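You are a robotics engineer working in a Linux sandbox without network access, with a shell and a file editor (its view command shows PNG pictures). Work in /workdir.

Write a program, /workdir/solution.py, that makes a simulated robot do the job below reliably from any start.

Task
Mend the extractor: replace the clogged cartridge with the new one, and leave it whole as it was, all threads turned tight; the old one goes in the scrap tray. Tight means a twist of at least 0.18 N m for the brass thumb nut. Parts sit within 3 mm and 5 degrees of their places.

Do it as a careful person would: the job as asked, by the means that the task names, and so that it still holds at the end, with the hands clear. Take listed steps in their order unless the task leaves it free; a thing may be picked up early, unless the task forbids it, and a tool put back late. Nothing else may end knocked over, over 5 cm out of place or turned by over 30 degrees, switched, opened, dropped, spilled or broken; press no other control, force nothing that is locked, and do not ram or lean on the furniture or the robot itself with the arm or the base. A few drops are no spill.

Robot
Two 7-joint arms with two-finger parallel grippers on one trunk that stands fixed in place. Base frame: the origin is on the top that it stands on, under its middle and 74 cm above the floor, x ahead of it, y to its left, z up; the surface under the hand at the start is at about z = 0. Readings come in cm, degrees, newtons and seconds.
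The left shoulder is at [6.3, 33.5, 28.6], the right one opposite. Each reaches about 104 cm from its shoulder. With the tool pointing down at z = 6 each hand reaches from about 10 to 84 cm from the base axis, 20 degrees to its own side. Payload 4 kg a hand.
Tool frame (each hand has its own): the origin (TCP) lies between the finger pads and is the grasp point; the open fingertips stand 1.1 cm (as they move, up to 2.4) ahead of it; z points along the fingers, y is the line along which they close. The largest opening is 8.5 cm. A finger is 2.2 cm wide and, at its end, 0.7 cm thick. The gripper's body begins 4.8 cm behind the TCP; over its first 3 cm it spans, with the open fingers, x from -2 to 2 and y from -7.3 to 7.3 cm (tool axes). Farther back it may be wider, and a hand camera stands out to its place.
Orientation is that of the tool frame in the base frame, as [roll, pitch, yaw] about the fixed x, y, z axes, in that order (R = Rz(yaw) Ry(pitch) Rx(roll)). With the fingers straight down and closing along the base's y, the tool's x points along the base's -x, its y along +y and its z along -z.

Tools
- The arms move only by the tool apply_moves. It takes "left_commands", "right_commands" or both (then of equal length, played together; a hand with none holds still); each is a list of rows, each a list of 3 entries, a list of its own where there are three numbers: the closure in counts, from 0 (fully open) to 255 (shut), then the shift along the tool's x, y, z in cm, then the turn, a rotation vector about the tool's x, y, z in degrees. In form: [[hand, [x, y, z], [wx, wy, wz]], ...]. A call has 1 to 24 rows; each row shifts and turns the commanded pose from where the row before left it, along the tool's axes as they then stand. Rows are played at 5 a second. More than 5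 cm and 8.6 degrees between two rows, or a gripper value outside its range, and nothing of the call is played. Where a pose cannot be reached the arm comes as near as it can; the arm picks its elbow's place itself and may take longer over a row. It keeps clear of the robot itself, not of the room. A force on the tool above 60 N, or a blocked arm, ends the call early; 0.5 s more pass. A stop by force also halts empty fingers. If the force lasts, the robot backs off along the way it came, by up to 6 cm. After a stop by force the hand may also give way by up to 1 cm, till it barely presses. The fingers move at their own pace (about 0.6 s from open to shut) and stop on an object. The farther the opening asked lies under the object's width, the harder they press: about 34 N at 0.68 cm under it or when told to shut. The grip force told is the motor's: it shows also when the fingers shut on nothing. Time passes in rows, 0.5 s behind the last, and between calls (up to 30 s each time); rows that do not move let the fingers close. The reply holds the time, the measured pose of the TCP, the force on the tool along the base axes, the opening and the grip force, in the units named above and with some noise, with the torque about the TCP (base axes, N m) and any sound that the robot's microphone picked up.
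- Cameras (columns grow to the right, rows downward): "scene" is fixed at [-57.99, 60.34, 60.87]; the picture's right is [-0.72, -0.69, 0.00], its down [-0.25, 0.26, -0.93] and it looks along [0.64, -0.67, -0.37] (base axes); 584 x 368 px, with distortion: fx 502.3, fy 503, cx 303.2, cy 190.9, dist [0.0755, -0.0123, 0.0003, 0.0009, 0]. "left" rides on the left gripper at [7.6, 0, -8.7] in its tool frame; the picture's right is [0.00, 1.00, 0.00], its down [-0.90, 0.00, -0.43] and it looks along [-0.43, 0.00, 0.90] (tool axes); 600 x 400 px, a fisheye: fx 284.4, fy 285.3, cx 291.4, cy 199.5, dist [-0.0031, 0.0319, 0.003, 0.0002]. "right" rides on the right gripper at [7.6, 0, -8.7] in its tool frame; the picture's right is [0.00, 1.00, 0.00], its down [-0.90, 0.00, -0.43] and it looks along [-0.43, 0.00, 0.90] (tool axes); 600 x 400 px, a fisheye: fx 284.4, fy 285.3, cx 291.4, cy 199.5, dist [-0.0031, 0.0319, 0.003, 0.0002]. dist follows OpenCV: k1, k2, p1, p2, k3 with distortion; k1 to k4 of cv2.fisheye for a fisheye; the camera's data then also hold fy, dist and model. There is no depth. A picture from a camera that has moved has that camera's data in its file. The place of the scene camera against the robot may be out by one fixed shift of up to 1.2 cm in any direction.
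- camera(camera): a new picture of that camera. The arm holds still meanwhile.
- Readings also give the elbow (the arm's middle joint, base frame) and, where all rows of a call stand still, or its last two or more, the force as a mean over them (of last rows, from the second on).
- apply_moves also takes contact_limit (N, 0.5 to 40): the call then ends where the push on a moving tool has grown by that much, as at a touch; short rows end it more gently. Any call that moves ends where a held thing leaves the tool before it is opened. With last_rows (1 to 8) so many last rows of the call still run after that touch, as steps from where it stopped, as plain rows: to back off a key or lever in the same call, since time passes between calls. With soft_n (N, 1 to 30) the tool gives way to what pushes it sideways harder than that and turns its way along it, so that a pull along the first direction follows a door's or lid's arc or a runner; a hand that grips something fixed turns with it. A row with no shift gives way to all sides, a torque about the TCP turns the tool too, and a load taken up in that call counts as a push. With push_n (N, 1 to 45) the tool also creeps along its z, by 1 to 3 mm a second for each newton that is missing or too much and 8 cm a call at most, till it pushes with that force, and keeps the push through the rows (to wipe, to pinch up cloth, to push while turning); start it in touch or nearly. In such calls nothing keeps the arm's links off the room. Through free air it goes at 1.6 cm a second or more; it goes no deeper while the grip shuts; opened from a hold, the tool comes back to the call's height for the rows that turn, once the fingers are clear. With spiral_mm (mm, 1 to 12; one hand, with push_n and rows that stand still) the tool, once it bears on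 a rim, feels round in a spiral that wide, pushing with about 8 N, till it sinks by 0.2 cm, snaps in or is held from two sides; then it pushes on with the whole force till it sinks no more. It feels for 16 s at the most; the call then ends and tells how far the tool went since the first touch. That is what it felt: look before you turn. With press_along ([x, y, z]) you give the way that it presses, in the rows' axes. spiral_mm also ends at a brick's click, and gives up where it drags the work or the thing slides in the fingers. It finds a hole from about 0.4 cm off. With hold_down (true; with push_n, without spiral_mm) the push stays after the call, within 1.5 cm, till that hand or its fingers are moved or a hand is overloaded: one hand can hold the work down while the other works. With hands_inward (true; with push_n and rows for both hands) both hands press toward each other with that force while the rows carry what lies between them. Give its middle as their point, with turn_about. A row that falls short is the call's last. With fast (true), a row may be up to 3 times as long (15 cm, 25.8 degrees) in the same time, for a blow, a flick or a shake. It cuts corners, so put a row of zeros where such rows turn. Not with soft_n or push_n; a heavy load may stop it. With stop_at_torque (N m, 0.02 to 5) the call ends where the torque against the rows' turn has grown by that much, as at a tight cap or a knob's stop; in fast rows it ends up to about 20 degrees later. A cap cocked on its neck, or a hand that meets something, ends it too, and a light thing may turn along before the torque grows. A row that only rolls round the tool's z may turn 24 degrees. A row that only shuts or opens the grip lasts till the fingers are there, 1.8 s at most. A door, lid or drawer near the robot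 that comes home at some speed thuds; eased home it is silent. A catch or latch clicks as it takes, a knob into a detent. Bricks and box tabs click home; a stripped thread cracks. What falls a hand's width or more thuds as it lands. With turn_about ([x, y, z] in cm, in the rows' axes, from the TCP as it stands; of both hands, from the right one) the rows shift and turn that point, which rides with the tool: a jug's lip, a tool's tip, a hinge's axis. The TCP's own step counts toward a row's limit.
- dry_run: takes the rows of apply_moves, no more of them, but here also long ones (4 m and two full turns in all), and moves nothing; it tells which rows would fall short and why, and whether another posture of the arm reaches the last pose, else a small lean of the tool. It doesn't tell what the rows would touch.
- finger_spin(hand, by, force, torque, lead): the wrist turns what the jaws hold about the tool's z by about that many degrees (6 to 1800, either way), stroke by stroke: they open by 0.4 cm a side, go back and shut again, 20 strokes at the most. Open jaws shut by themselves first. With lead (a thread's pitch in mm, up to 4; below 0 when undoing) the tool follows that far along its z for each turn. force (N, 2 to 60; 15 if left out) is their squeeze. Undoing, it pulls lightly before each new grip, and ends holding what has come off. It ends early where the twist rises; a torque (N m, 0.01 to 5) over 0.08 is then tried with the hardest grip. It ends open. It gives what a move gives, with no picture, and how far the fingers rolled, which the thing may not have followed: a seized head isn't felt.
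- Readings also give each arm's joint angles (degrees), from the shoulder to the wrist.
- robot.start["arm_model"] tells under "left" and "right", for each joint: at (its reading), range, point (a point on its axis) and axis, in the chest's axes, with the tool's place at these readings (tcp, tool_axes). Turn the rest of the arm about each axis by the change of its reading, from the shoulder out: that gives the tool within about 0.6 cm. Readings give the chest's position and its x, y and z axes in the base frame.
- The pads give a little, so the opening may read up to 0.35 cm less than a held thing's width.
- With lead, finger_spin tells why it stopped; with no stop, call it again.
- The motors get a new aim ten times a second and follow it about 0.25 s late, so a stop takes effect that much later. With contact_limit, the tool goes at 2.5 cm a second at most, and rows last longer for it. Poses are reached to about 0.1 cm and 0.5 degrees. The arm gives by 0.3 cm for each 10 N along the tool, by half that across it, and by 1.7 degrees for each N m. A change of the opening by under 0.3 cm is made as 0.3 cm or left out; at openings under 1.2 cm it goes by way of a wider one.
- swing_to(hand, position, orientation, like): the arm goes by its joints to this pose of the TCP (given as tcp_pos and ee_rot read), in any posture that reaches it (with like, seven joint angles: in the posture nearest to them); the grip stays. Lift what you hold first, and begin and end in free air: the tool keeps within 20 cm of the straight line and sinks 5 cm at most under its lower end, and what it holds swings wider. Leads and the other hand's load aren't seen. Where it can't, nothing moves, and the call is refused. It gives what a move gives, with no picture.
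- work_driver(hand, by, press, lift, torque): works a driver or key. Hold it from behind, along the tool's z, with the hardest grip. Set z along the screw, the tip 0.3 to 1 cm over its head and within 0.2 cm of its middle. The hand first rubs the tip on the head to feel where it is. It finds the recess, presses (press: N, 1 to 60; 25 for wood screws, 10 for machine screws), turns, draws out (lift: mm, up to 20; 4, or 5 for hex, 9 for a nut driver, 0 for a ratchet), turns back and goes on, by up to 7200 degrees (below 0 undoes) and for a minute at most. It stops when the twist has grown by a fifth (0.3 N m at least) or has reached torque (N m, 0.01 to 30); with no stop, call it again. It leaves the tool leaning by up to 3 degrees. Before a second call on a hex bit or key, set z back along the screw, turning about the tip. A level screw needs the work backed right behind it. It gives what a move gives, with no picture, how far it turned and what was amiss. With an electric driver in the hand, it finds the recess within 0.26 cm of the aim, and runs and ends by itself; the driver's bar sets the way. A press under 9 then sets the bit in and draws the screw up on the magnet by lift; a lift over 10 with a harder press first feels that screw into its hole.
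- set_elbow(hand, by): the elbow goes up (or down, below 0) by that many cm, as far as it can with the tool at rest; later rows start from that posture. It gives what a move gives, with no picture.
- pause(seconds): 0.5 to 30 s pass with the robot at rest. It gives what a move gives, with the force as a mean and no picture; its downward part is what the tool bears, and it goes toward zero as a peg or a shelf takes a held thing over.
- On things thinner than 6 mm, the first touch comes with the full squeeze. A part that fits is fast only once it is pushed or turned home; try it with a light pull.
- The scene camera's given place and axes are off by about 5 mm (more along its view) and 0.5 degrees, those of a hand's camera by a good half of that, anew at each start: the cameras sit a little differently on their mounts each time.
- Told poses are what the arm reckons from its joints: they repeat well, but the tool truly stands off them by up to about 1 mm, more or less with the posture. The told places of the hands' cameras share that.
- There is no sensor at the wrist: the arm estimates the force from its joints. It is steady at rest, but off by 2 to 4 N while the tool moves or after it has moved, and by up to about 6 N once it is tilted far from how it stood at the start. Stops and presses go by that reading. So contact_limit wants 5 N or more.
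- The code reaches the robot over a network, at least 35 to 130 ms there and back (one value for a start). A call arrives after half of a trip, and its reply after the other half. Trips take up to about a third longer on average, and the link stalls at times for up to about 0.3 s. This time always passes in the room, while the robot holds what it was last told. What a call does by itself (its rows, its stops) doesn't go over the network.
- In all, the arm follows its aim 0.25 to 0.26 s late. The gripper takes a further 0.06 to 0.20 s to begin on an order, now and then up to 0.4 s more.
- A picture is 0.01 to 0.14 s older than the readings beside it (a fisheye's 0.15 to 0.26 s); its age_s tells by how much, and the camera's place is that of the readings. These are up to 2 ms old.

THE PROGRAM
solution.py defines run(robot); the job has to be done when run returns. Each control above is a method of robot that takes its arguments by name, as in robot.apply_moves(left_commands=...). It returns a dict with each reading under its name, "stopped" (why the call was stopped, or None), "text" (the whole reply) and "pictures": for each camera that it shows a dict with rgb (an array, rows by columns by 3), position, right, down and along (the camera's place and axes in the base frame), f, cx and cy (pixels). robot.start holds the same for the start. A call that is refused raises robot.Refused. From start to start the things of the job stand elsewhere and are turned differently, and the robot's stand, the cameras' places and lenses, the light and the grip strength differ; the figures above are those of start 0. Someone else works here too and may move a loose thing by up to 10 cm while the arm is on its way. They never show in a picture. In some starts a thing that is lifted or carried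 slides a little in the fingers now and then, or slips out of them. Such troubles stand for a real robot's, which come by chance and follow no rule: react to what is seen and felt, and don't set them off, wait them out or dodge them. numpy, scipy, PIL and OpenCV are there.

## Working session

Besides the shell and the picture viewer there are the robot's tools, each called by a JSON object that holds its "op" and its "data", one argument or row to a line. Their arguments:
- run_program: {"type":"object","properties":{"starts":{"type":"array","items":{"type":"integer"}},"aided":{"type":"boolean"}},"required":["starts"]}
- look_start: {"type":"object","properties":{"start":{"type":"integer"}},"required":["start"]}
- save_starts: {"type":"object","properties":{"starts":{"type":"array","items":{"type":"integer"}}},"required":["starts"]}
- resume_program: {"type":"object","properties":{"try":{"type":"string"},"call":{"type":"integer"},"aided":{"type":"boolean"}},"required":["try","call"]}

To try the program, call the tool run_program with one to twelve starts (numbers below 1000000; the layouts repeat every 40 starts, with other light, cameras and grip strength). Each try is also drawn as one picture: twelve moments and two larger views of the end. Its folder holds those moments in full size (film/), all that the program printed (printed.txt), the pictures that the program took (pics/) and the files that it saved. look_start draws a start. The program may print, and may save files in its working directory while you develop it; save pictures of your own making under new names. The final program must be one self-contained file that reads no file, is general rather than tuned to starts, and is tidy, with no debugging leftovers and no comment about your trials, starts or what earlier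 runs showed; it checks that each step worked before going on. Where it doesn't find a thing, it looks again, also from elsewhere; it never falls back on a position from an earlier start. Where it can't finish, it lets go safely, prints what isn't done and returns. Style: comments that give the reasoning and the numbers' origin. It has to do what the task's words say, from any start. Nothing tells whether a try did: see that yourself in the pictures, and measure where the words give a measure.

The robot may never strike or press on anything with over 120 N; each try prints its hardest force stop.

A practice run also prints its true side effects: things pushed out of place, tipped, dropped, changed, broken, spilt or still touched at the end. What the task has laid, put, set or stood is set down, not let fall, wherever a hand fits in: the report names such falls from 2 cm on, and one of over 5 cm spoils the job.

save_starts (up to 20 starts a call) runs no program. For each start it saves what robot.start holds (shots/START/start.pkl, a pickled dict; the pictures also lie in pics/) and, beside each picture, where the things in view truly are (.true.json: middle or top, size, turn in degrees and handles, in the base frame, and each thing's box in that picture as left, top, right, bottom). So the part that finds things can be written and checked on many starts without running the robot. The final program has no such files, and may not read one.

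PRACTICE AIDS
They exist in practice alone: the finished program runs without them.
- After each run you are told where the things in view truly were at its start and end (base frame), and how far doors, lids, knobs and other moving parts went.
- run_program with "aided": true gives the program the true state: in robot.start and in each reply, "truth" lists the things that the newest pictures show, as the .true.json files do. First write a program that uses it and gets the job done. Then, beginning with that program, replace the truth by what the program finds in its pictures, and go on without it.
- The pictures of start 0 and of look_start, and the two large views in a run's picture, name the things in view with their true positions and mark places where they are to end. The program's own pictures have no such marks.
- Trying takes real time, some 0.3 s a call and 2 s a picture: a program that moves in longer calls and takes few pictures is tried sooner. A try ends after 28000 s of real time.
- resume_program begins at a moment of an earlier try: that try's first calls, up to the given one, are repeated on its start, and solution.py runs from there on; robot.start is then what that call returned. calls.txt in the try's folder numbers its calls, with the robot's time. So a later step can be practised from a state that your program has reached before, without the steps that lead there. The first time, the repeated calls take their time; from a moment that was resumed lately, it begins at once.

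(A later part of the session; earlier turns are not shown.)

```bash
cd /workdir; mkdir -p dev; cat > dev/layouts.py <<'E'
import json,pickle,glob
for s in range(40):
    T={}
    for c in ['scene','left','right']:
        for t in json.load(open(f'shots/{s}/pics/000_{c}.true.json'))['things']:
            if 'centre' in t: T[(t['name'],tuple(t['centre']))]=t
    st=pickle.load(open(f'shots/{s}/start.pkl','rb'))
    print(s,'L',st['left_tcp_pos'],'R',st['right_tcp_pos'],'sh',st['arm_model']['right']['point'][:2], st['chest position'])
    print('    ','; '.join(f"{k[0]} {t['centre']} y{t['yaw']}" for k,t in T.items()))
E
python3 dev/layouts.py
```

```text
0 L [54.25, -1.53, 31.35] R [40.95, -47.1, 29.93] sh [[6.0, -33.0, -12.83], [6.11, -33.53, 0.0]] [0.02, -0.01, 28.58]
     new cartridge [7.0, -15.8, 1.5] y147.0; blue prefilter [30.0, -25.0, 4.5] y-90.0; black grille [30.0, -25.0, 6.9] y-90.0; brass thumb nut [30.0, -15.8, 7.0] y-90.0; brass thumb nut [30.0, -34.2, 7.0] y-90.0; red paint jar [50.0, 11.0, 5.1] y-74.0; orange paint jar [68.0, 8.0, 5.1] y-110.0; leaflet [63.6, -26.8, 13.3] y-94.0; scrap tray [25.4, -60.1, 1.5] y-51.0; blue paint jar [68.0, -56.0, 5.1] y-106.0; dried pour [63.0, 30.0, 0.9] y-95.0
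1 L [45.99, -1.9, 37.71] R [43.52, -48.12, 35.0] sh [[6.0, -33.0, -12.83], [6.16, -33.51, 0.0]] [0.01, 0.02, 28.59]
     new cartridge [16.7, 9.8, 1.5] y-30.0; blue prefilter [35.0, -30.0, 4.5] y-90.0; black grille [35.0, -30.0, 6.9] y-90.0; brass thumb nut [35.0, -20.8, 7.0] y-90.0; brass thumb nut [35.0, -39.2, 7.0] y-90.0; red paint jar [55.0, 6.0, 5.1] y-74.0; leaflet [57.0, -29.7, 13.3] y-90.0; scrap tray [22.3, -59.7, 1.5] y-60.0; orange paint jar [73.0, 3.0, 5.1] y-110.0; blue paint jar [73.0, -61.0, 5.1] y-106.0
2 L [54.37, -0.24, 28.43] R [39.67, -51.65, 33.83] sh [[6.0, -33.0, -12.83], [5.99, -33.54, 0.0]] [-0.0, 0.0, 28.58]
     new cartridge [16.7, 0.1, 1.5] y100.0; blue prefilter [30.0, -25.0, 4.5] y-90.0; black grille [30.0, -25.0, 6.9] y-90.0; brass thumb nut [30.0, -15.8, 7.0] y-90.0; brass thumb nut [30.0, -34.2, 7.0] y-90.0; red paint jar [50.0, 11.0, 5.1] y-74.0; orange paint jar [68.0, 8.0, 5.1] y-110.0; leaflet [50.5, -19.7, 13.3] y-93.0; scrap tray [27.8, -65.9, 1.5] y-64.0; blue paint jar [68.0, -56.0, 5.1] y-106.0; dried pour [63.0, 30.0, 0.9] y-95.0; green paint jar [38.0, -85.0, 5.1] y-79.0
3 L [48.14, 45.31, 33.04] R [37.48, -2.66, 31.87] sh [[6.0, -33.0, -12.83], [6.35, -33.4, 0.0]] [0.01, -0.01, 28.59]
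     new cartridge [19.5, 29.6, 1.5] y173.0; blue prefilter [25.0, 10.0, 4.5] y-90.0; black grille [25.0, 10.0, 6.9] y-90.0; brass thumb nut [25.0, 19.2, 7.0] y-90.0; brass thumb nut [25.0, 0.8, 7.0] y-90.0; red paint jar [45.0, 46.0, 5.1] y-74.0; leaflet [51.9, 8.9, 13.3] y-80.0; orange paint jar [63.0, 43.0, 5.1] y-110.0; dried pour [58.0, 65.0, 0.9] y-95.0; purple paint jar [35.0, 71.0, 5.1] y-100.0; blue paint jar [63.0, -21.0, 5.1] y-106.0; scrap tray [25.6, -28.8, 1.5] y-90.0
4 L [46.03, 46.75, 31.93] R [45.31, 7.91, 30.2] sh [[6.0, -33.0, -12.83], [6.39, -33.37, 0.0]] [0.0, -0.01, 28.58]
     new cartridge [28.6, 51.6, 1.5] y-150.0; blue prefilter [30.0, 15.0, 4.5] y-90.0; black grille [30.0, 15.0, 6.9] y-90.0; brass thumb nut [30.0, 24.2, 7.0] y-90.0; brass thumb nut [30.0, 5.8, 7.0] y-90.0; leaflet [52.3, 13.7, 13.3] y-88.0; red paint jar [50.0, 51.0, 5.1] y-74.0; orange paint jar [68.0, 48.0, 5.1] y-110.0; purple paint jar [40.0, 76.0, 5.1] y-100.0; blue paint jar [68.0, -16.0, 5.1] y-106.0; dried pour [63.0, 70.0, 0.9] y-95.0
5 L [38.74, 49.34, 32.91] R [37.15, 6.15, 31.71] sh [[6.0, -33.0, -12.83], [6.43, -33.33, 0.0]] [-0.0, -0.02, 28.58]
     new cartridge [24.3, 57.7, 1.5] y-120.0; blue prefilter [35.0, 20.0, 4.5] y-90.0; black grille [35.0, 20.0, 6.9] y-90.0; brass thumb nut [35.0, 29.2, 7.0] y-90.0; brass thumb nut [35.0, 10.8, 7.0] y-90.0; leaflet [55.3, 16.4, 13.3] y-94.0; red paint jar [55.0, 56.0, 5.1] y-74.0; purple paint jar [45.0, 81.0, 5.1] y-100.0; blue paint jar [29.0, 82.0, 5.1] y-102.0; scrap tray [22.0, -21.5, 1.5] y-85.0; orange paint jar [73.0, 53.0, 5.1] y-110.0
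6 L [47.68, 52.0, 30.13] R [37.6, 2.04, 30.19] sh [[6.0, -33.0, -12.83], [6.4, -33.36, 0.0]] [-0.0, -0.01, 28.59]
     new cartridge [23.6, 41.5, 1.5] y-88.0; blue prefilter [35.0, 20.0, 4.5] y-90.0; black grille [35.0, 20.0, 6.9] y-90.0; brass thumb nut [35.0, 29.2, 7.0] y-90.0; brass thumb nut [35.0, 10.8, 7.0] y-90.0; red paint jar [55.0, 56.0, 5.1] y-74.0; orange paint jar [73.0, 53.0, 5.1] y-110.0; leaflet [59.8, 23.6, 13.3] y-77.0; purple paint jar [45.0, 81.0, 5.1] y-100.0; scrap tray [18.6, -14.8, 1.5] y-63.0; dried pour [68.0, 75.0, 0.9] y-95.0; blue paint jar [29.0, 82.0, 5.1] y-102.0
7 L [43.16, 62.15, 32.33] R [37.42, 3.75, 30.2] sh [[6.0, -33.0, -12.83], [6.41, -33.35, 0.0]] [-0.0, 0.0, 28.56]
     new cartridge [33.8, -6.8, 1.5] y-3.0; blue prefilter [10.0, 15.0, 4.5] y90.0; black grille [10.0, 15.0, 6.9] y90.0; brass thumb nut [10.0, 5.8, 7.0] y90.0; brass thumb nut [10.0, 24.2, 7.0] y90.0; yellow paint jar [17.0, 77.0, 5.1] y95.0; scrap tray [16.5, 56.4, 1.5] y99.0
8 L [45.41, -7.52, 36.87] R [41.34, -46.82, 30.49] sh [[6.0, -33.0, -12.83], [6.14, -33.52, 0.0]] [0.01, -0.0, 28.57]
     new cartridge [21.2, 20.7, 1.5] y33.0; blue prefilter [30.0, -25.0, 4.5] y-90.0; black grille [30.0, -25.0, 6.9] y-90.0; brass thumb nut [30.0, -15.8, 7.0] y-90.0; brass thumb nut [30.0, -34.2, 7.0] y-90.0; leaflet [50.8, -17.2, 13.3] y-89.0; red paint jar [50.0, 11.0, 5.1] y-74.0; scrap tray [20.2, -55.7, 1.5] y-122.0; blue paint jar [68.0, -56.0, 5.1] y-106.0; orange paint jar [68.0, 8.0, 5.1] y-110.0
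9 L [45.82, -3.8, 37.79] R [48.87, -53.56, 27.53] sh [[6.0, -33.0, -12.83], [6.0, -33.54, 0.0]] [-0.0, 0.01, 28.58]
     new cartridge [25.4, 11.0, 1.5] y-161.0; blue prefilter [25.0, -20.0, 4.5] y-90.0; black grille [25.0, -20.0, 6.9] y-90.0; brass thumb nut [25.0, -10.8, 7.0] y-90.0; brass thumb nut [25.0, -29.2, 7.0] y-90.0; blue paint jar [63.0, -51.0, 5.1] y-106.0; leaflet [50.5, -15.8, 13.3] y-83.0; dried pour [54.0, -72.0, 0.9] y-93.0; scrap tray [23.3, -45.9, 1.5] y-108.0; green paint jar [33.0, -80.0, 5.1] y-79.0; red paint jar [45.0, 16.0, 5.1] y-74.0; orange paint jar [63.0, 13.0, 5.1] y-110.0
10 L [54.34, -0.95, 30.07] R [40.37, -57.5, 28.1] sh [[6.0, -33.0, -12.83], [5.83, -33.51, 0.0]] [0.0, 0.01, 28.57]
     new cartridge [34.7, 11.0, 1.5] y-130.0; blue prefilter [35.0, -30.0, 4.5] y-90.0; black grille [35.0, -30.0, 6.9] y-90.0; brass thumb nut [35.0, -20.8, 7.0] y-90.0; brass thumb nut [35.0, -39.2, 7.0] y-90.0; red paint jar [55.0, 6.0, 5.1] y-74.0; orange paint jar [73.0, 3.0, 5.1] y-110.0; scrap tray [23.5, -55.6, 1.5] y-99.0; leaflet [68.4, -29.5, 13.3] y-88.0; green paint jar [43.0, -90.0, 5.1] y-79.0; blue paint jar [73.0, -61.0, 5.1] y-106.0; dried pour [68.0, 25.0, 0.9] y-95.0; purple paint jar [45.0, 31.0, 5.1] y-100.0; yellow paint jar [28.0, -92.0, 5.1] y-85.0; dried pour [64.0, -82.0, 0.9] y-93.0
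11 L [44.12, 60.98, 31.18] R [37.11, 6.06, 32.22] sh [[6.0, -33.0, -12.83], [6.43, -33.33, 0.0]] [-0.01, 0.0, 28.57]
     new cartridge [24.4, 37.0, 1.5] y-145.0; blue prefilter [20.0, 15.0, 4.5] y-90.0; black grille [20.0, 15.0, 6.9] y-90.0; brass thumb nut [20.0, 24.2, 7.0] y-90.0; brass thumb nut [20.0, 5.8, 7.0] y-90.0; red paint jar [40.0, 51.0, 5.1] y-74.0; leaflet [50.9, 16.8, 13.3] y-79.0; orange paint jar [58.0, 48.0, 5.1] y-110.0; dried pour [53.0, 70.0, 0.9] y-95.0; purple paint jar [30.0, 76.0, 5.1] y-100.0; blue paint jar [58.0, -16.0, 5.1] y-106.0; blue paint jar [14.0, 77.0, 5.1] y-102.0
12 L [42.45, 52.49, 34.48] R [37.6, 0.9, 32.66] sh [[6.0, -33.0, -12.83], [6.39, -33.37, 0.0]] [0.01, -0.0, 28.58]
     new cartridge [23.8, 50.5, 1.5] y63.0; blue prefilter [30.0, 25.0, 4.5] y-90.0; black grille [30.0, 25.0, 6.9] y-90.0; brass thumb nut [30.0, 34.2, 7.0] y-90.0; brass thumb nut [30.0, 15.8, 7.0] y-90.0; red paint jar [50.0, 61.0, 5.1] y-74.0; scrap tray [33.1, -7.9, 1.5] y-103.0; orange paint jar [68.0, 58.0, 5.1] y-110.0; blue paint jar [68.0, -6.0, 5.1] y-106.0; leaflet [64.6, 22.4, 13.3] y-86.0; purple paint jar [40.0, 86.0, 5.1] y-100.0
13 L [45.23, -8.14, 28.44] R [40.44, -44.84, 31.6] sh [[6.0, -33.0, -12.83], [6.19, -33.5, 0.0]] [-0.0, -0.0, 28.6]
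     new cartridge [26.1, 8.9, 1.5] y115.0; blue prefilter [35.0, -30.0, 4.5] y-90.0; black grille [35.0, -30.0, 6.9] y-90.0; brass thumb nut [35.0, -20.8, 7.0] y-90.0; brass thumb nut [35.0, -39.2, 7.0] y-90.0; red paint jar [55.0, 6.0, 5.1] y-74.0; scrap tray [30.9, -56.9, 1.5] y-51.0; leaflet [65.6, -29.8, 13.3] y-85.0; orange paint jar [73.0, 3.0, 5.1] y-110.0; blue paint jar [73.0, -61.0, 5.1] y-106.0
14 L [47.93, 51.27, 32.94] R [37.59, 1.66, 35.17] sh [[6.0, -33.0, -12.83], [6.41, -33.35, 0.0]] [-0.0, 0.01, 28.57]
     new cartridge [30.6, 53.5, 1.5] y-114.0; blue prefilter [35.0, 15.0, 4.5] y-90.0; black grille [35.0, 15.0, 6.9] y-90.0; brass thumb nut [35.0, 24.2, 7.0] y-90.0; brass thumb nut [35.0, 5.8, 7.0] y-90.0; red paint jar [55.0, 51.0, 5.1] y-74.0; leaflet [56.4, 16.1, 13.3] y-93.0; purple paint jar [45.0, 76.0, 5.1] y-100.0; orange paint jar [73.0, 48.0, 5.1] y-110.0; dried pour [68.0, 70.0, 0.9] y-95.0; blue paint jar [29.0, 77.0, 5.1] y-102.0; scrap tray [37.1, -25.3, 1.5] y-126.0
15 L [41.76, 51.37, 30.67] R [37.54, 2.53, 33.47] sh [[6.0, -33.0, -12.83], [6.41, -33.35, 0.0]] [0.0, -0.0, 28.58]
     new cartridge [29.8, 44.6, 1.5] y30.0; blue prefilter [30.0, 15.0, 4.5] y-90.0; black grille [30.0, 15.0, 6.9] y-90.0; brass thumb nut [30.0, 24.2, 7.0] y-90.0; brass thumb nut [30.0, 5.8, 7.0] y-90.0; red paint jar [50.0, 51.0, 5.1] y-74.0; leaflet [50.2, 23.2, 13.3] y-89.0; purple paint jar [40.0, 76.0, 5.1] y-100.0; orange paint jar [68.0, 48.0, 5.1] y-110.0; blue paint jar [24.0, 77.0, 5.1] y-102.0; dried pour [63.0, 70.0, 0.9] y-95.0; scrap tray [24.0, -19.0, 1.5] y-116.0
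16 L [36.9, -7.47, 35.06] R [36.6, -50.89, 36.59] sh [[6.0, -33.0, -12.83], [5.97, -33.54, 0.0]] [-0.01, -0.0, 28.58]
     new cartridge [22.5, 3.1, 1.5] y-49.0; blue prefilter [30.0, -25.0, 4.5] y-90.0; black grille [30.0, -25.0, 6.9] y-90.0; brass thumb nut [30.0, -15.8, 7.0] y-90.0; brass thumb nut [30.0, -34.2, 7.0] y-90.0; leaflet [52.4, -26.6, 13.3] y-82.0; red paint jar [50.0, 11.0, 5.1] y-74.0; scrap tray [19.6, -51.2, 1.5] y-86.0; blue paint jar [68.0, -56.0, 5.1] y-106.0
17 L [45.74, -4.8, 37.64] R [44.61, -55.64, 32.73] sh [[6.0, -33.0, -12.83], [5.92, -33.53, 0.0]] [-0.01, -0.0, 28.58]
     new cartridge [18.0, 0.0, 1.5] y26.0; blue prefilter [30.0, -25.0, 4.5] y-90.0; black grille [30.0, -25.0, 6.9] y-90.0; brass thumb nut [30.0, -15.8, 7.0] y-90.0; brass thumb nut [30.0, -34.2, 7.0] y-90.0; blue paint jar [68.0, -56.0, 5.1] y-106.0; red paint jar [50.0, 11.0, 5.1] y-74.0; leaflet [61.1, -24.3, 13.3] y-85.0; scrap tray [21.2, -52.7, 1.5] y-109.0; green paint jar [38.0, -85.0, 5.1] y-79.0; dried pour [59.0, -77.0, 0.9] y-93.0; orange paint jar [68.0, 8.0, 5.1] y-110.0
18 L [45.97, -0.83, 37.69] R [39.94, -46.14, 34.09] sh [[6.0, -33.0, -12.83], [6.21, -33.5, 0.0]] [0.01, -0.0, 28.59]
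     new cartridge [18.3, 5.5, 1.5] y-26.0; blue prefilter [30.0, -25.0, 4.5] y-90.0; black grille [30.0, -25.0, 6.9] y-90.0; brass thumb nut [30.0, -15.8, 7.0] y-90.0; brass thumb nut [30.0, -34.2, 7.0] y-90.0; red paint jar [50.0, 11.0, 5.1] y-74.0; leaflet [57.0, -27.0, 13.3] y-79.0; orange paint jar [68.0, 8.0, 5.1] y-110.0; blue paint jar [68.0, -56.0, 5.1] y-106.0
19 L [43.69, 56.33, 31.72] R [37.63, 0.98, 30.94] sh [[6.0, -33.0, -12.83], [6.39, -33.37, 0.0]] [0.0, -0.02, 28.59]
     new cartridge [24.0, 49.9, 1.5] y-116.0; blue prefilter [25.0, 20.0, 4.5] y-90.0; black grille [25.0, 20.0, 6.9] y-90.0; brass thumb nut [25.0, 29.2, 7.0] y-90.0; brass thumb nut [25.0, 10.8, 7.0] y-90.0; red paint jar [45.0, 56.0, 5.1] y-74.0; leaflet [49.1, 21.0, 13.3] y-98.0; orange paint jar [63.0, 53.0, 5.1] y-110.0; purple paint jar [35.0, 81.0, 5.1] y-100.0; scrap tray [17.4, -8.5, 1.5] y-72.0; blue paint jar [63.0, -11.0, 5.1] y-106.0; dried pour [58.0, 75.0, 0.9] y-95.0; blue paint jar [19.0, 82.0, 5.1] y-102.0
20 L [43.46, 52.63, 28.04] R [37.59, 0.65, 29.34] sh [[6.0, -33.0, -12.83], [6.39, -33.37, 0.0]] [-0.01, 0.01, 28.58]
     new cartridge [23.0, 63.5, 1.5] y-85.0; blue prefilter [35.0, 20.0, 4.5] y-90.0; black grille [35.0, 20.0, 6.9] y-90.0; brass thumb nut [35.0, 29.2, 7.0] y-90.0; brass thumb nut [35.0, 10.8, 7.0] y-90.0; red paint jar [55.0, 56.0, 5.1] y-74.0; purple paint jar [45.0, 81.0, 5.1] y-100.0; orange paint jar [73.0, 53.0, 5.1] y-110.0; scrap tray [21.8, -17.8, 1.5] y-115.0; blue paint jar [29.0, 82.0, 5.1] y-102.0; leaflet [65.9, 24.2, 13.3] y-83.0; dried pour [68.0, 75.0, 0.9] y-95.0; blue paint jar [73.0, -11.0, 5.1] y-106.0
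21 L [41.72, 46.83, 32.83] R [37.58, 2.1, 35.05] sh [[6.0, -33.0, -12.83], [6.41, -33.35, 0.0]] [-0.02, -0.01, 28.59]
     new cartridge [23.3, 48.7, 1.5] y-67.0; blue prefilter [30.0, 25.0, 4.5] y-90.0; black grille [30.0, 25.0, 6.9] y-90.0; brass thumb nut [30.0, 34.2, 7.0] y-90.0; brass thumb nut [30.0, 15.8, 7.0] y-90.0; red paint jar [50.0, 61.0, 5.1] y-74.0; leaflet [60.2, 27.1, 13.3] y-95.0; orange paint jar [68.0, 58.0, 5.1] y-110.0; blue paint jar [68.0, -6.0, 5.1] y-106.0; scrap tray [14.7, -12.0, 1.5] y-88.0
22 L [46.96, 27.26, 33.15] R [44.84, -9.97, 28.1] sh [[6.0, -33.0, -12.83], [6.1, -33.53, 0.0]] [0.01, 0.01, 28.57]
     new cartridge [26.0, 30.7, 1.5] y-22.0; blue prefilter [25.0, 5.0, 4.5] y-90.0; black grille [25.0, 5.0, 6.9] y-90.0; brass thumb nut [25.0, 14.2, 7.0] y-90.0; brass thumb nut [25.0, -4.2, 7.0] y-90.0; leaflet [53.6, 8.0, 13.3] y-106.0; red paint jar [45.0, 41.0, 5.1] y-74.0; blue paint jar [63.0, -26.0, 5.1] y-106.0; orange paint jar [63.0, 38.0, 5.1] y-110.0; scrap tray [21.1, -27.5, 1.5] y-89.0
23 L [46.65, 41.16, 36.31] R [37.57, 1.42, 29.49] sh [[6.0, -33.0, -12.83], [6.39, -33.37, 0.0]] [-0.02, 0.01, 28.59]
     new cartridge [24.9, 38.2, 1.5] y139.0; blue prefilter [25.0, 10.0, 4.5] y-90.0; black grille [25.0, 10.0, 6.9] y-90.0; brass thumb nut [25.0, 19.2, 7.0] y-90.0; brass thumb nut [25.0, 0.8, 7.0] y-90.0; leaflet [52.2, 7.0, 13.3] y-89.0; red paint jar [45.0, 46.0, 5.1] y-74.0; orange paint jar [63.0, 43.0, 5.1] y-110.0; blue paint jar [63.0, -21.0, 5.1] y-106.0; scrap tray [25.1, -27.1, 1.5] y-104.0; dried pour [58.0, 65.0, 0.9] y-95.0; purple paint jar [35.0, 71.0, 5.1] y-100.0
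24 L [54.03, -5.03, 28.47] R [39.77, -48.49, 31.77] sh [[6.0, -33.0, -12.83], [6.11, -33.53, 0.0]] [-0.0, 0.0, 28.57]
     new cartridge [21.5, 2.4, 1.5] y141.0; blue prefilter [35.0, -30.0, 4.5] y-90.0; black grille [35.0, -30.0, 6.9] y-90.0; brass thumb nut [35.0, -20.8, 7.0] y-90.0; brass thumb nut [35.0, -39.2, 7.0] y-90.0; red paint jar [55.0, 6.0, 5.1] y-74.0; orange paint jar [73.0, 3.0, 5.1] y-110.0; leaflet [60.9, -29.1, 13.3] y-82.0; scrap tray [22.3, -64.2, 1.5] y-57.0; dried pour [68.0, 25.0, 0.9] y-95.0; purple paint jar [45.0, 31.0, 5.1] y-100.0; blue paint jar [73.0, -61.0, 5.1] y-106.0
25 L [45.96, -1.19, 37.66] R [41.26, -58.92, 30.39] sh [[6.0, -33.0, -12.83], [5.81, -33.5, 0.0]] [0.01, 0.01, 28.58]
     new cartridge [17.9, -11.7, 1.5] y-20.0; blue prefilter [25.0, -30.0, 4.5] y-90.0; black grille [25.0, -30.0, 6.9] y-90.0; brass thumb nut [25.0, -20.8, 7.0] y-90.0; brass thumb nut [25.0, -39.2, 7.0] y-90.0; blue paint jar [63.0, -61.0, 5.1] y-106.0; red paint jar [45.0, 6.0, 5.1] y-74.0; scrap tray [21.8, -58.4, 1.5] y-103.0; orange paint jar [63.0, 3.0, 5.1] y-110.0; leaflet [52.0, -29.6, 13.3] y-70.0; dried pour [54.0, -82.0, 0.9] y-93.0; green paint jar [33.0, -90.0, 5.1] y-79.0
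26 L [45.9, -2.72, 36.24] R [45.23, -62.48, 27.49] sh [[6.0, -33.0, -12.83], [5.8, -33.5, 0.0]] [0.01, -0.0, 28.58]
     new cartridge [14.8, -8.2, 1.5] y46.0; blue prefilter [25.0, -30.0, 4.5] y-90.0; black grille [25.0, -30.0, 6.9] y-90.0; brass thumb nut [25.0, -20.8, 7.0] y-90.0; brass thumb nut [25.0, -39.2, 7.0] y-90.0; blue paint jar [63.0, -61.0, 5.1] y-106.0; red paint jar [45.0, 6.0, 5.1] y-74.0; dried pour [54.0, -82.0, 0.9] y-93.0; orange paint jar [63.0, 3.0, 5.1] y-110.0; leaflet [55.0, -25.4, 13.3] y-89.0; green paint jar [33.0, -90.0, 5.1] y-79.0; scrap tray [10.5, -60.4, 1.5] y-129.0
27 L [45.73, -4.84, 37.7] R [45.15, -48.42, 35.69] sh [[6.0, -33.0, -12.83], [6.12, -33.52, 0.0]] [0.01, 0.01, 28.59]
     new cartridge [29.3, 8.0, 1.5] y56.0; blue prefilter [35.0, -30.0, 4.5] y-90.0; black grille [35.0, -30.0, 6.9] y-90.0; brass thumb nut [35.0, -20.8, 7.0] y-90.0; brass thumb nut [35.0, -39.2, 7.0] y-90.0; red paint jar [55.0, 6.0, 5.1] y-74.0; leaflet [62.9, -26.5, 13.3] y-80.0; orange paint jar [73.0, 3.0, 5.1] y-110.0; blue paint jar [73.0, -61.0, 5.1] y-106.0
28 L [40.11, 48.11, 33.12] R [37.41, 4.72, 30.12] sh [[6.0, -33.0, -12.83], [6.42, -33.33, 0.0]] [-0.03, -0.0, 28.59]
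     new cartridge [17.2, 56.5, 1.5] y83.0; blue prefilter [25.0, 25.0, 4.5] y-90.0; black grille [25.0, 25.0, 6.9] y-90.0; brass thumb nut [25.0, 34.2, 7.0] y-90.0; brass thumb nut [25.0, 15.8, 7.0] y-90.0; red paint jar [45.0, 61.0, 5.1] y-74.0; leaflet [54.9, 26.5, 13.3] y-108.0; blue paint jar [63.0, -6.0, 5.1] y-106.0; orange paint jar [63.0, 58.0, 5.1] y-110.0; scrap tray [18.9, -15.4, 1.5] y-122.0
29 L [54.21, -3.78, 29.42] R [42.97, -56.31, 32.22] sh [[6.0, -33.0, -12.83], [5.89, -33.53, 0.0]] [-0.01, 0.01, 28.58]
     new cartridge [21.8, 13.2, 1.5] y30.0; blue prefilter [30.0, -25.0, 4.5] y-90.0; black grille [30.0, -25.0, 6.9] y-90.0; brass thumb nut [30.0, -15.8, 7.0] y-90.0; brass thumb nut [30.0, -34.2, 7.0] y-90.0; red paint jar [50.0, 11.0, 5.1] y-74.0; leaflet [50.0, -23.2, 13.3] y-91.0; orange paint jar [68.0, 8.0, 5.1] y-110.0; blue paint jar [68.0, -56.0, 5.1] y-106.0; scrap tray [22.3, -52.8, 1.5] y-118.0; green paint jar [38.0, -85.0, 5.1] y-79.0; dried pour [59.0, -77.0, 0.9] y-93.0
30 L [45.86, -3.12, 36.27] R [41.36, -52.23, 31.98] sh [[6.0, -33.0, -12.83], [5.99, -33.54, 0.0]] [0.0, -0.0, 28.57]
     new cartridge [17.0, -12.5, 1.5] y-66.0; blue prefilter [35.0, -30.0, 4.5] y-90.0; black grille [35.0, -30.0, 6.9] y-90.0; brass thumb nut [35.0, -20.8, 7.0] y-90.0; brass thumb nut [35.0, -39.2, 7.0] y-90.0; red paint jar [55.0, 6.0, 5.1] y-74.0; scrap tray [29.0, -56.7, 1.5] y-114.0; leaflet [57.5, -30.2, 13.3] y-82.0; orange paint jar [73.0, 3.0, 5.1] y-110.0; blue paint jar [73.0, -61.0, 5.1] y-106.0
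31 L [45.25, -8.12, 30.2] R [41.73, -61.44, 34.02] sh [[6.0, -33.0, -12.83], [5.8, -33.5, 0.0]] [0.01, -0.0, 28.58]
     new cartridge [19.3, 11.6, 1.5] y90.0; blue prefilter [30.0, -25.0, 4.5] y-90.0; black grille [30.0, -25.0, 6.9] y-90.0; brass thumb nut [30.0, -15.8, 7.0] y-90.0; brass thumb nut [30.0, -34.2, 7.0] y-90.0; leaflet [62.8, -21.1, 13.3] y-88.0; red paint jar [50.0, 11.0, 5.1] y-74.0; scrap tray [27.9, -58.4, 1.5] y-81.0; orange paint jar [68.0, 8.0, 5.1] y-110.0; green paint jar [38.0, -85.0, 5.1] y-79.0; blue paint jar [68.0, -56.0, 5.1] y-106.0; dried pour [59.0, -77.0, 0.9] y-93.0; yellow paint jar [23.0, -87.0, 5.1] y-85.0
32 L [53.94, -6.62, 30.19] R [39.2, -60.86, 30.78] sh [[6.0, -33.0, -12.83], [5.73, -33.47, 0.0]] [0.01, -0.01, 28.59]
     new cartridge [22.6, 1.5, 1.5] y-89.0; blue prefilter [30.0, -25.0, 4.5] y-90.0; black grille [30.0, -25.0, 6.9] y-90.0; brass thumb nut [30.0, -15.8, 7.0] y-90.0; brass thumb nut [30.0, -34.2, 7.0] y-90.0; leaflet [58.5, -22.0, 13.3] y-83.0; red paint jar [50.0, 11.0, 5.1] y-74.0; orange paint jar [68.0, 8.0, 5.1] y-110.0; green paint jar [38.0, -85.0, 5.1] y-79.0; scrap tray [19.8, -61.5, 1.5] y-104.0; blue paint jar [68.0, -56.0, 5.1] y-106.0; dried pour [59.0, -77.0, 0.9] y-93.0; yellow paint jar [23.0, -87.0, 5.1] y-85.0
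33 L [54.4, -1.07, 31.51] R [44.54, -53.84, 30.19] sh [[6.0, -33.0, -12.83], [5.98, -33.54, 0.0]] [-0.02, -0.01, 28.56]
     new cartridge [13.1, -7.3, 1.5] y-91.0; blue prefilter [35.0, -30.0, 4.5] y-90.0; black grille [35.0, -30.0, 6.9] y-90.0; brass thumb nut [35.0, -20.8, 7.0] y-90.0; brass thumb nut [35.0, -39.2, 7.0] y-90.0; red paint jar [55.0, 6.0, 5.1] y-74.0; scrap tray [38.1, -61.6, 1.5] y-87.0; orange paint jar [73.0, 3.0, 5.1] y-110.0; leaflet [61.3, -27.6, 13.3] y-111.0; blue paint jar [73.0, -61.0, 5.1] y-106.0; dried pour [68.0, 25.0, 0.9] y-95.0; purple paint jar [45.0, 31.0, 5.1] y-100.0; green paint jar [43.0, -90.0, 5.1] y-79.0
34 L [45.93, -1.94, 37.69] R [39.44, -53.94, 37.33] sh [[6.0, -33.0, -12.83], [5.94, -33.53, 0.0]] [0.0, -0.0, 28.56]
     new cartridge [20.8, 13.3, 1.5] y48.0; blue prefilter [35.0, -30.0, 4.5] y-90.0; black grille [35.0, -30.0, 6.9] y-90.0; brass thumb nut [35.0, -20.8, 7.0] y-90.0; brass thumb nut [35.0, -39.2, 7.0] y-90.0; red paint jar [55.0, 6.0, 5.1] y-74.0; leaflet [60.0, -28.9, 13.3] y-72.0; orange paint jar [73.0, 3.0, 5.1] y-110.0; scrap tray [22.3, -68.8, 1.5] y-88.0
35 L [47.73, 25.97, 33.52] R [44.35, -12.1, 29.66] sh [[6.0, -33.0, -12.83], [6.04, -33.54, 0.0]] [-0.0, -0.01, 28.58]
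     new cartridge [21.8, 32.8, 1.5] y-100.0; blue prefilter [25.0, 5.0, 4.5] y-90.0; black grille [25.0, 5.0, 6.9] y-90.0; brass thumb nut [25.0, 14.2, 7.0] y-90.0; brass thumb nut [25.0, -4.2, 7.0] y-90.0; leaflet [48.0, 3.0, 13.3] y-89.0; red paint jar [45.0, 41.0, 5.1] y-74.0; blue paint jar [63.0, -26.0, 5.1] y-106.0; orange paint jar [63.0, 38.0, 5.1] y-110.0; scrap tray [29.4, -38.2, 1.5] y-81.0
36 L [46.0, -0.96, 37.71] R [47.03, -57.65, 30.75] sh [[6.0, -33.0, -12.83], [5.91, -33.53, 0.0]] [0.01, 0.01, 28.57]
     new cartridge [18.7, -7.4, 1.5] y101.0; blue prefilter [30.0, -25.0, 4.5] y-90.0; black grille [30.0, -25.0, 6.9] y-90.0; brass thumb nut [30.0, -15.8, 7.0] y-90.0; brass thumb nut [30.0, -34.2, 7.0] y-90.0; blue paint jar [68.0, -56.0, 5.1] y-106.0; red paint jar [50.0, 11.0, 5.1] y-74.0; dried pour [59.0, -77.0, 0.9] y-93.0; leaflet [51.7, -24.8, 13.3] y-84.0; green paint jar [38.0, -85.0, 5.1] y-79.0; orange paint jar [68.0, 8.0, 5.1] y-110.0; scrap tray [17.6, -57.1, 1.5] y-64.0
37 L [41.01, 52.79, 30.99] R [37.42, 4.1, 36.14] sh [[6.0, -33.0, -12.83], [6.43, -33.33, 0.0]] [-0.01, -0.01, 28.57]
     new cartridge [38.0, 43.1, 1.5] y16.0; blue prefilter [35.0, 20.0, 4.5] y-90.0; black grille [35.0, 20.0, 6.9] y-90.0; brass thumb nut [35.0, 29.2, 7.0] y-90.0; brass thumb nut [35.0, 10.8, 7.0] y-90.0; red paint jar [55.0, 56.0, 5.1] y-74.0; purple paint jar [45.0, 81.0, 5.1] y-100.0; blue paint jar [29.0, 82.0, 5.1] y-102.0; orange paint jar [73.0, 53.0, 5.1] y-110.0; leaflet [65.2, 20.4, 13.3] y-86.0; scrap tray [17.2, -14.3, 1.5] y-72.0
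38 L [54.32, -1.64, 28.94] R [45.81, -59.75, 28.14] sh [[6.0, -33.0, -12.83], [5.83, -33.51, 0.0]] [-0.02, 0.02, 28.56]
     new cartridge [16.6, 8.1, 1.5] y29.0; blue prefilter [20.0, -15.0, 4.5] y-90.0; black grille [20.0, -15.0, 6.9] y-90.0; brass thumb nut [20.0, -5.8, 7.0] y-90.0; brass thumb nut [20.0, -24.2, 7.0] y-90.0; leaflet [49.6, -16.8, 13.3] y-91.0; dried pour [49.0, -67.0, 0.9] y-93.0; blue paint jar [58.0, -46.0, 5.1] y-106.0; orange paint jar [58.0, 18.0, 5.1] y-110.0; green paint jar [28.0, -75.0, 5.1] y-79.0; red paint jar [40.0, 21.0, 5.1] y-74.0; scrap tray [24.5, -43.3, 1.5] y-93.0; yellow paint jar [13.0, -77.0, 5.1] y-85.0
39 L [45.94, -2.71, 37.69] R [46.83, -53.55, 33.94] sh [[6.0, -33.0, -12.83], [6.01, -33.54, 0.0]] [0.0, 0.02, 28.59]
     new cartridge [19.4, -8.3, 1.5] y-56.0; blue prefilter [30.0, -25.0, 4.5] y-90.0; black grille [30.0, -25.0, 6.9] y-90.0; brass thumb nut [30.0, -15.8, 7.0] y-90.0; brass thumb nut [30.0, -34.2, 7.0] y-90.0; red paint jar [50.0, 11.0, 5.1] y-74.0; blue paint jar [68.0, -56.0, 5.1] y-106.0; leaflet [55.4, -22.6, 13.3] y-81.0; orange paint jar [68.0, 8.0, 5.1] y-110.0; dried pour [59.0, -77.0, 0.9] y-93.0; green paint jar [38.0, -85.0, 5.1] y-79.0
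```

```bash
cd /workdir; cat > dev/mont.py <<'E'
import sys,cv2,numpy as np
def mont(ims,cols,out,scale=1.0,labels=None):
    h=max(i.shape[0] for i in ims); w=max(i.shape[1] for i in ims)
    rows=(len(ims)+cols-1)//cols
    M=np.zeros((rows*h,cols*w,3),np.uint8)
    for k,i in enumerate(ims):
        i=i.copy()
        if labels: cv2.putText(i,str(labels[k]),(5,22),0,0.7,(0,255,255),2)
        M[k//cols*h:k//cols*h+i.shape[0],k%cols*w:k%cols*w+i.shape[1]]=i
    M=cv2.resize(M,None,fx=scale,fy=scale,interpolation=cv2.INTER_AREA if scale<1 else cv2.INTER_CUBIC)
    cv2.imwrite(out,M)
if __name__=='__main__':
    out,cols,scale=sys.argv[1],int(sys.argv[2]),float(sys.argv[3])
    fs=sys.argv[4:]
    mont([cv2.imread(f) for f in fs],cols,out,scale,[f.split('/')[1][:12]+' '+f.split('/')[-1][:-4] for f in fs])
E
python3 dev/mont.py dev/m1.png 4 0.8 $(for s in 0 2 3 4 5 6 7 8 9 10 11 12 19 21 22 25; do echo shots/$s/pics/000_scene.png; done)
python3 dev/mont.py dev/m2.png 3 1 shots/7/pics/000_{scene,left,right}.png shots/22/pics/000_{scene,left,right}.png shots/3/pics/000_{scene,left,right}.png
```

```text
(no output)
```

View /workdir/dev/m1.png

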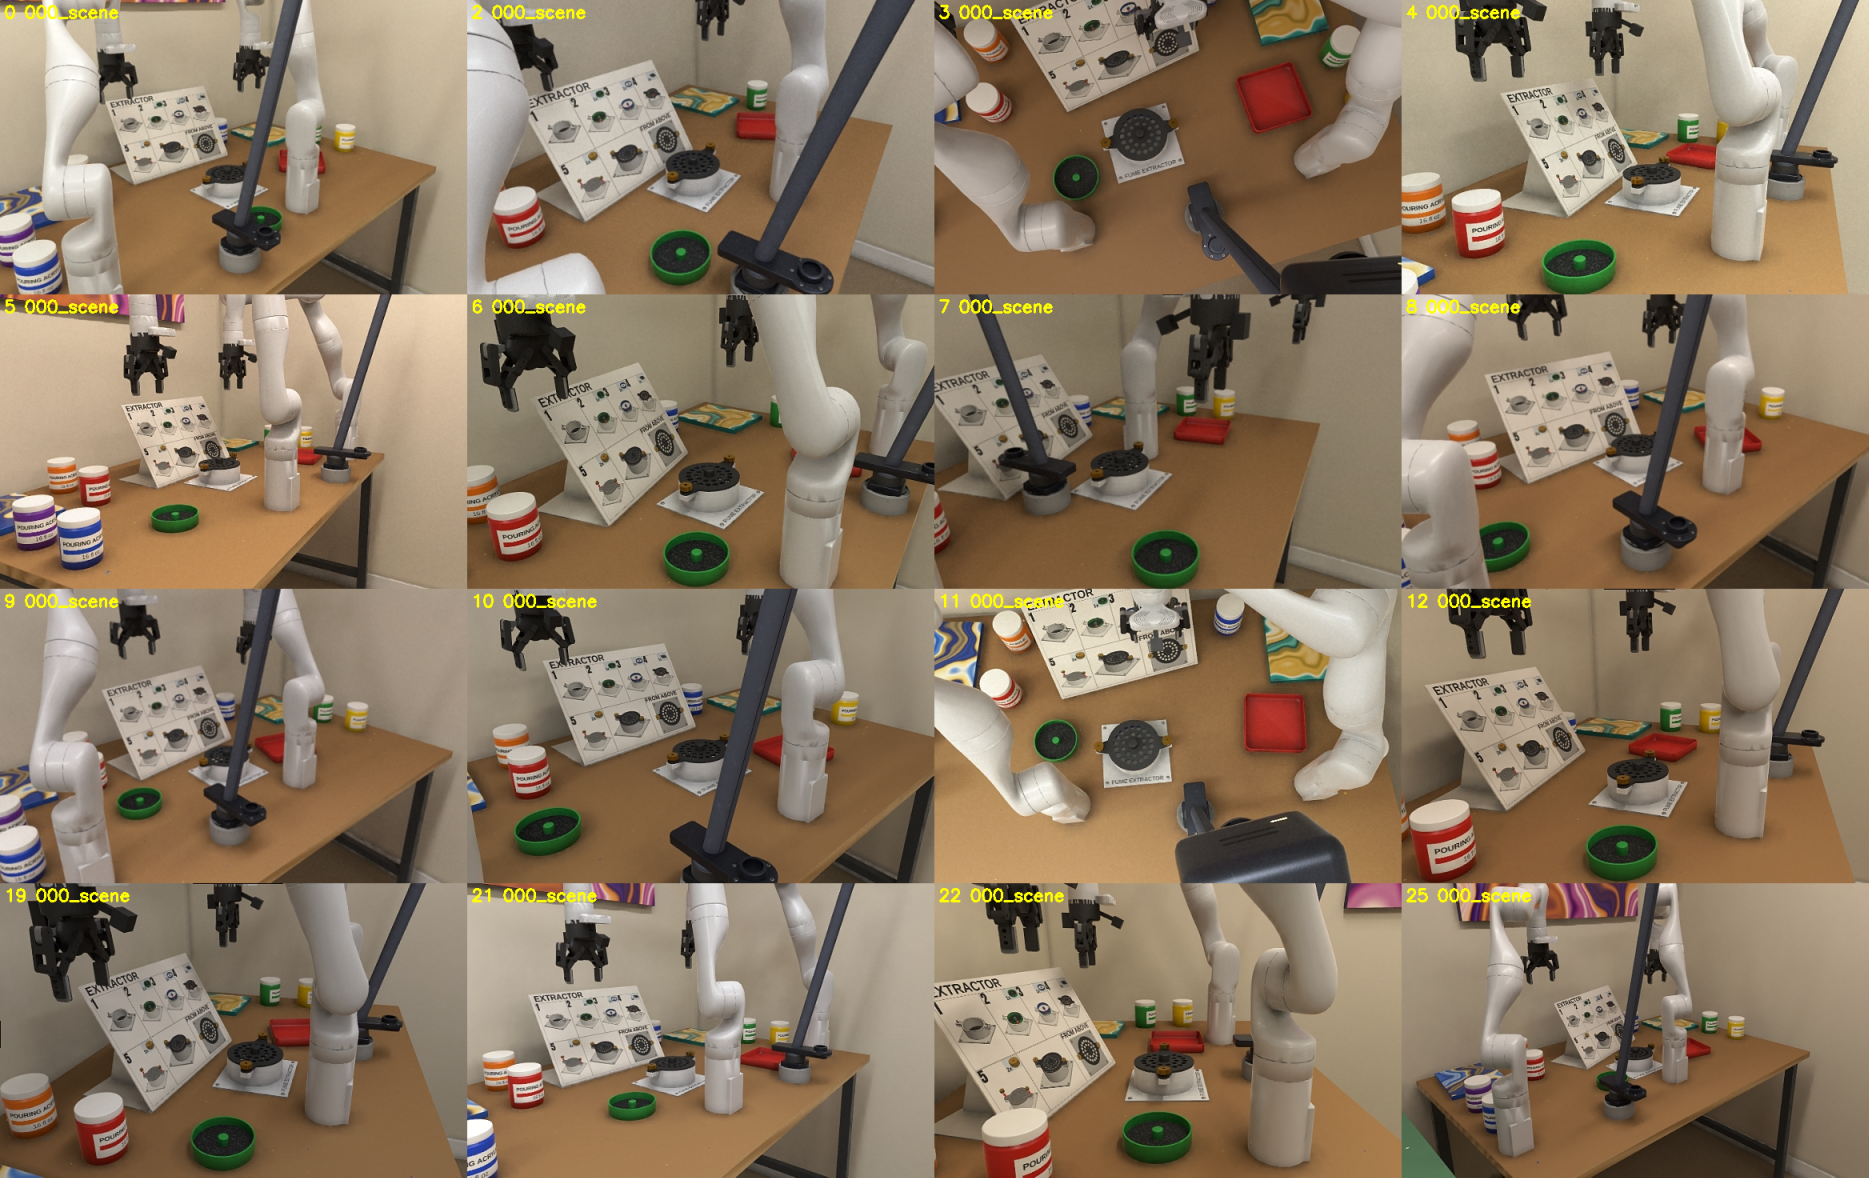

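View /workdir/dev/m2.png

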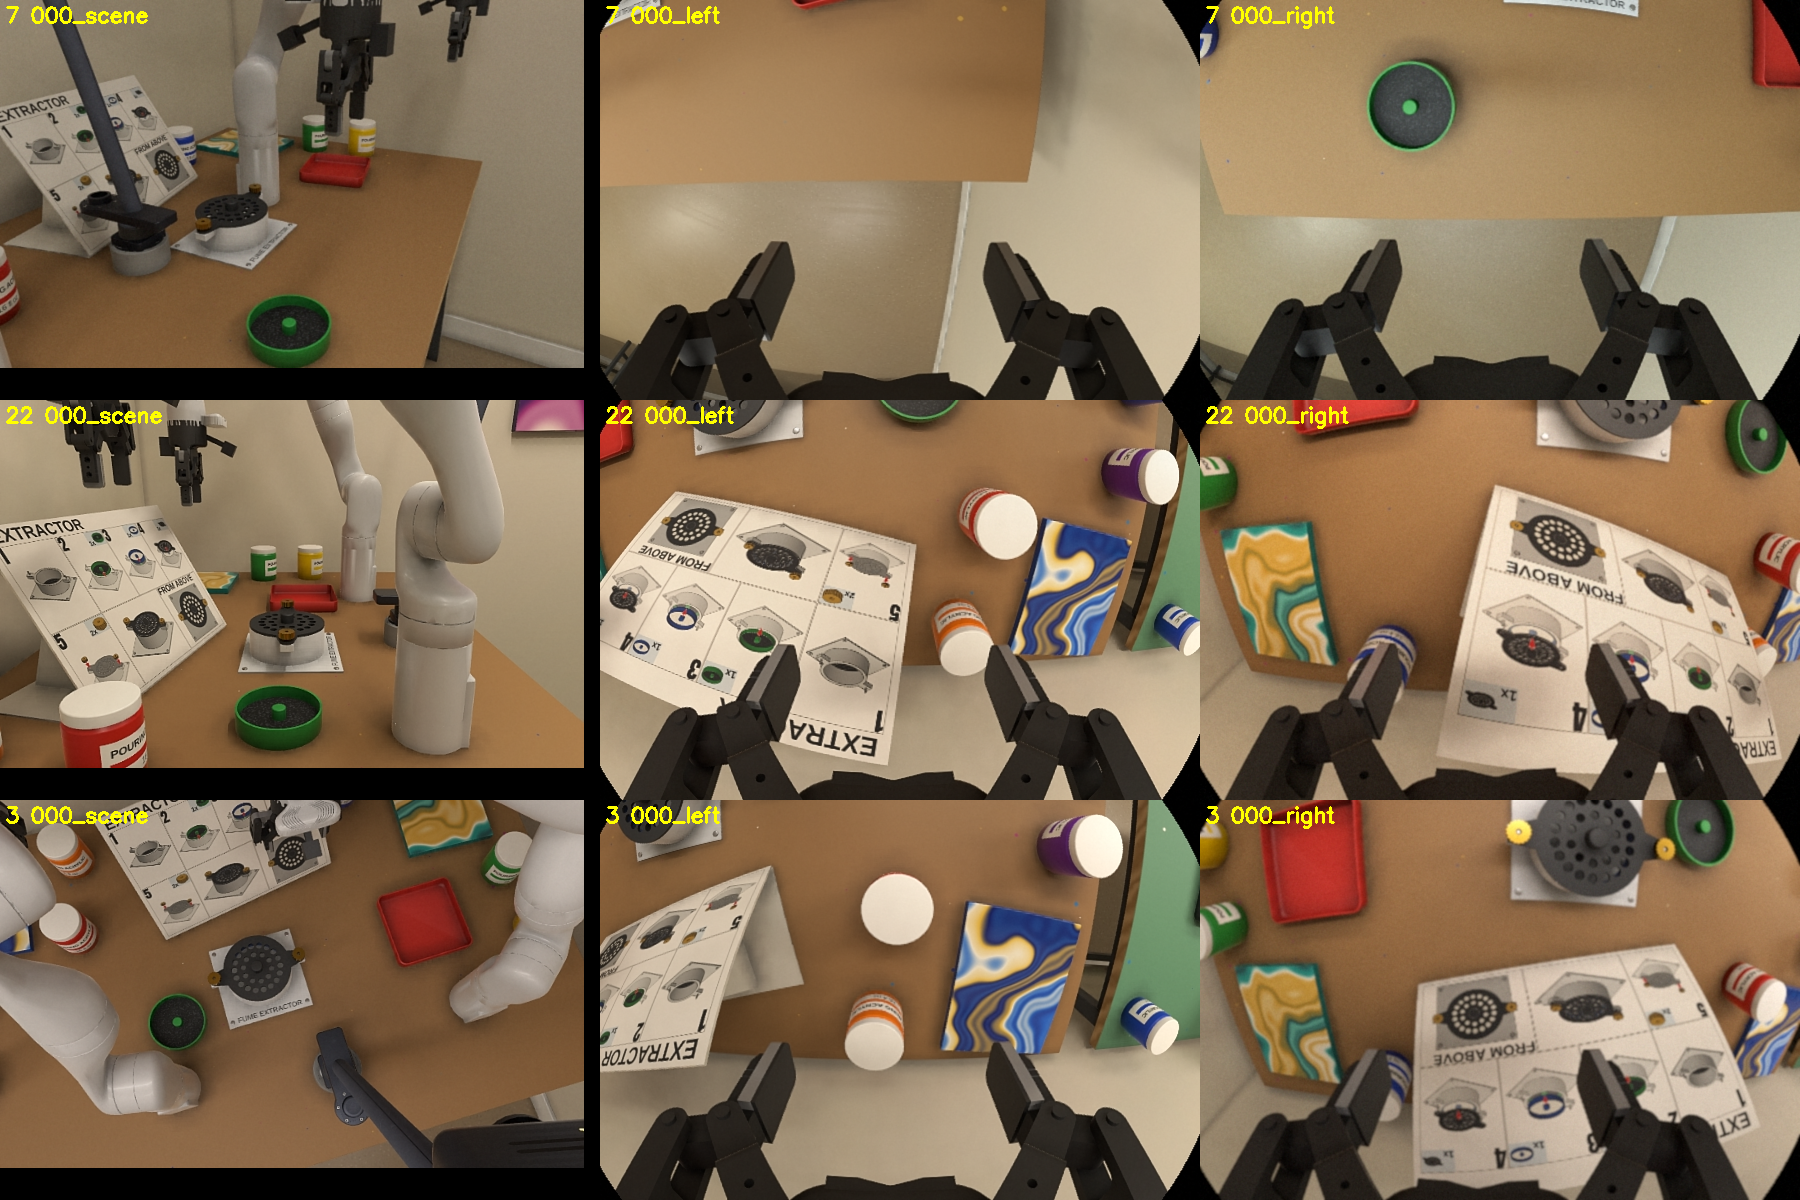

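```bash
cd /workdir; cat > dev/lib0.py <<'E'
import numpy as np, cv2, time
from scipy.spatial.transform import Rotation as Rot

def down(yaw):
    return Rot.from_euler('xyz',[180,0,yaw],degrees=True).as_matrix()

class Bot:
    def __init__(s,robot):
        s.r=robot; s.last=robot.start; s.grip={'left':0,'right':0}
    def pose(s,h):
        return np.array(s.last[h+'_tcp_pos'],float), Rot.from_euler('xyz',s.last[h+'_ee_rot'],degrees=True).as_matrix()
    def call(s,name,**k):
        r=getattr(s.r,name)(**k)
        if 'left_tcp_pos' in r: s.last=r
        return r
    def rows(s,h,p0,R0,p1,R1,step=4.0,ang=8.0):
        rv=Rot.from_matrix(R0.T@R1).as_rotvec(degrees=True)
        n=int(max(1,np.ceil(np.linalg.norm(p1-p0)/step),np.ceil(np.linalg.norm(rv)/ang)))
        out=[];R=R0
        for i in range(n):
            out.append([s.grip[h],(R.T@(p1-p0)/n).tolist(),(rv/n).tolist()])
            R=R@Rot.from_rotvec(rv/n,degrees=True).as_matrix()
        return out
    def go(s,h,p,R=None,step=4.0,**k):
        p0,R0=s.pose(h)
        if R is None: R=R0
        rows=s.rows(h,p0,R0,np.array(p,float),R,step)
        while rows:
            r=s.call('apply_moves',**{h+'_commands':rows[:24]},**k); rows=rows[24:]
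            if r['stopped']: break
        s.show(h,'go %s'%np.round(p,2))
        return r
    def setgrip(s,h,g):
        s.grip[h]=g
        r=s.call('apply_moves',**{h+'_commands':[[g,[0,0,0],[0,0,0]]]})
        s.show(h,'grip %d'%g)
        return r
    def show(s,h,tag=''):
        r=s.last
        print(tag,'t',r['time'],'p',r[h+'_tcp_pos'],r[h+'_ee_rot'],'F',r[h+'_ft_force'],'T',r[h+'_wrist_torque'],'w',r[h+'_gripper_width'],r[h+'_grasp_force'],'q',r[h+'_joint angles'],'stop',r['stopped'])
E
cat > dev/e1.py <<'E'
def run(robot):
    b=Bot(robot)
    h='right'
    print([k for k in robot.start], robot.start.get('truth'))
    r=b.go(h,[30,-25,30],down(180)); print(r['text']); print(list(r), list(r['pictures']))
    r=b.call('camera',camera=h); print(r['text']); print(list(r))
    b.go(h,[30,-25,18]); b.call('camera',camera=h)
    b.go(h,[30,-25,12]); b.call('camera',camera=h)
    b.go(h,[30,-34.2,12]); b.call('camera',camera=h)
    b.go(h,[30,-34.2,12],down(90)); b.call('camera',camera=h)
    # leaflet
    Rl=Rot.from_euler('y',-35,degrees=True).as_matrix()@down(180)
    b.go(h,[40,-27,25],Rl); b.call('camera',camera=h)
    b.go(h,[52,-18,22],Rl); b.call('camera',camera=h)
    b.go(h,[51,-36,22],Rl); b.call('camera',camera=h)
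    # side view of extractor
    Rs=Rot.from_euler('y',-40,degrees=True).as_matrix()@down(180)
    b.go(h,[30,-25,25],down(180))
    b.go(h,[22,-30,13],Rs); b.call('camera',camera=h)
    b.go(h,[30,-25,25],down(180))
    b.go(h,[17,-17,25],down(180)); b.call('camera',camera=h)
E
cat dev/lib0.py dev/e1.py > solution.py
```

```text
(no output)
```

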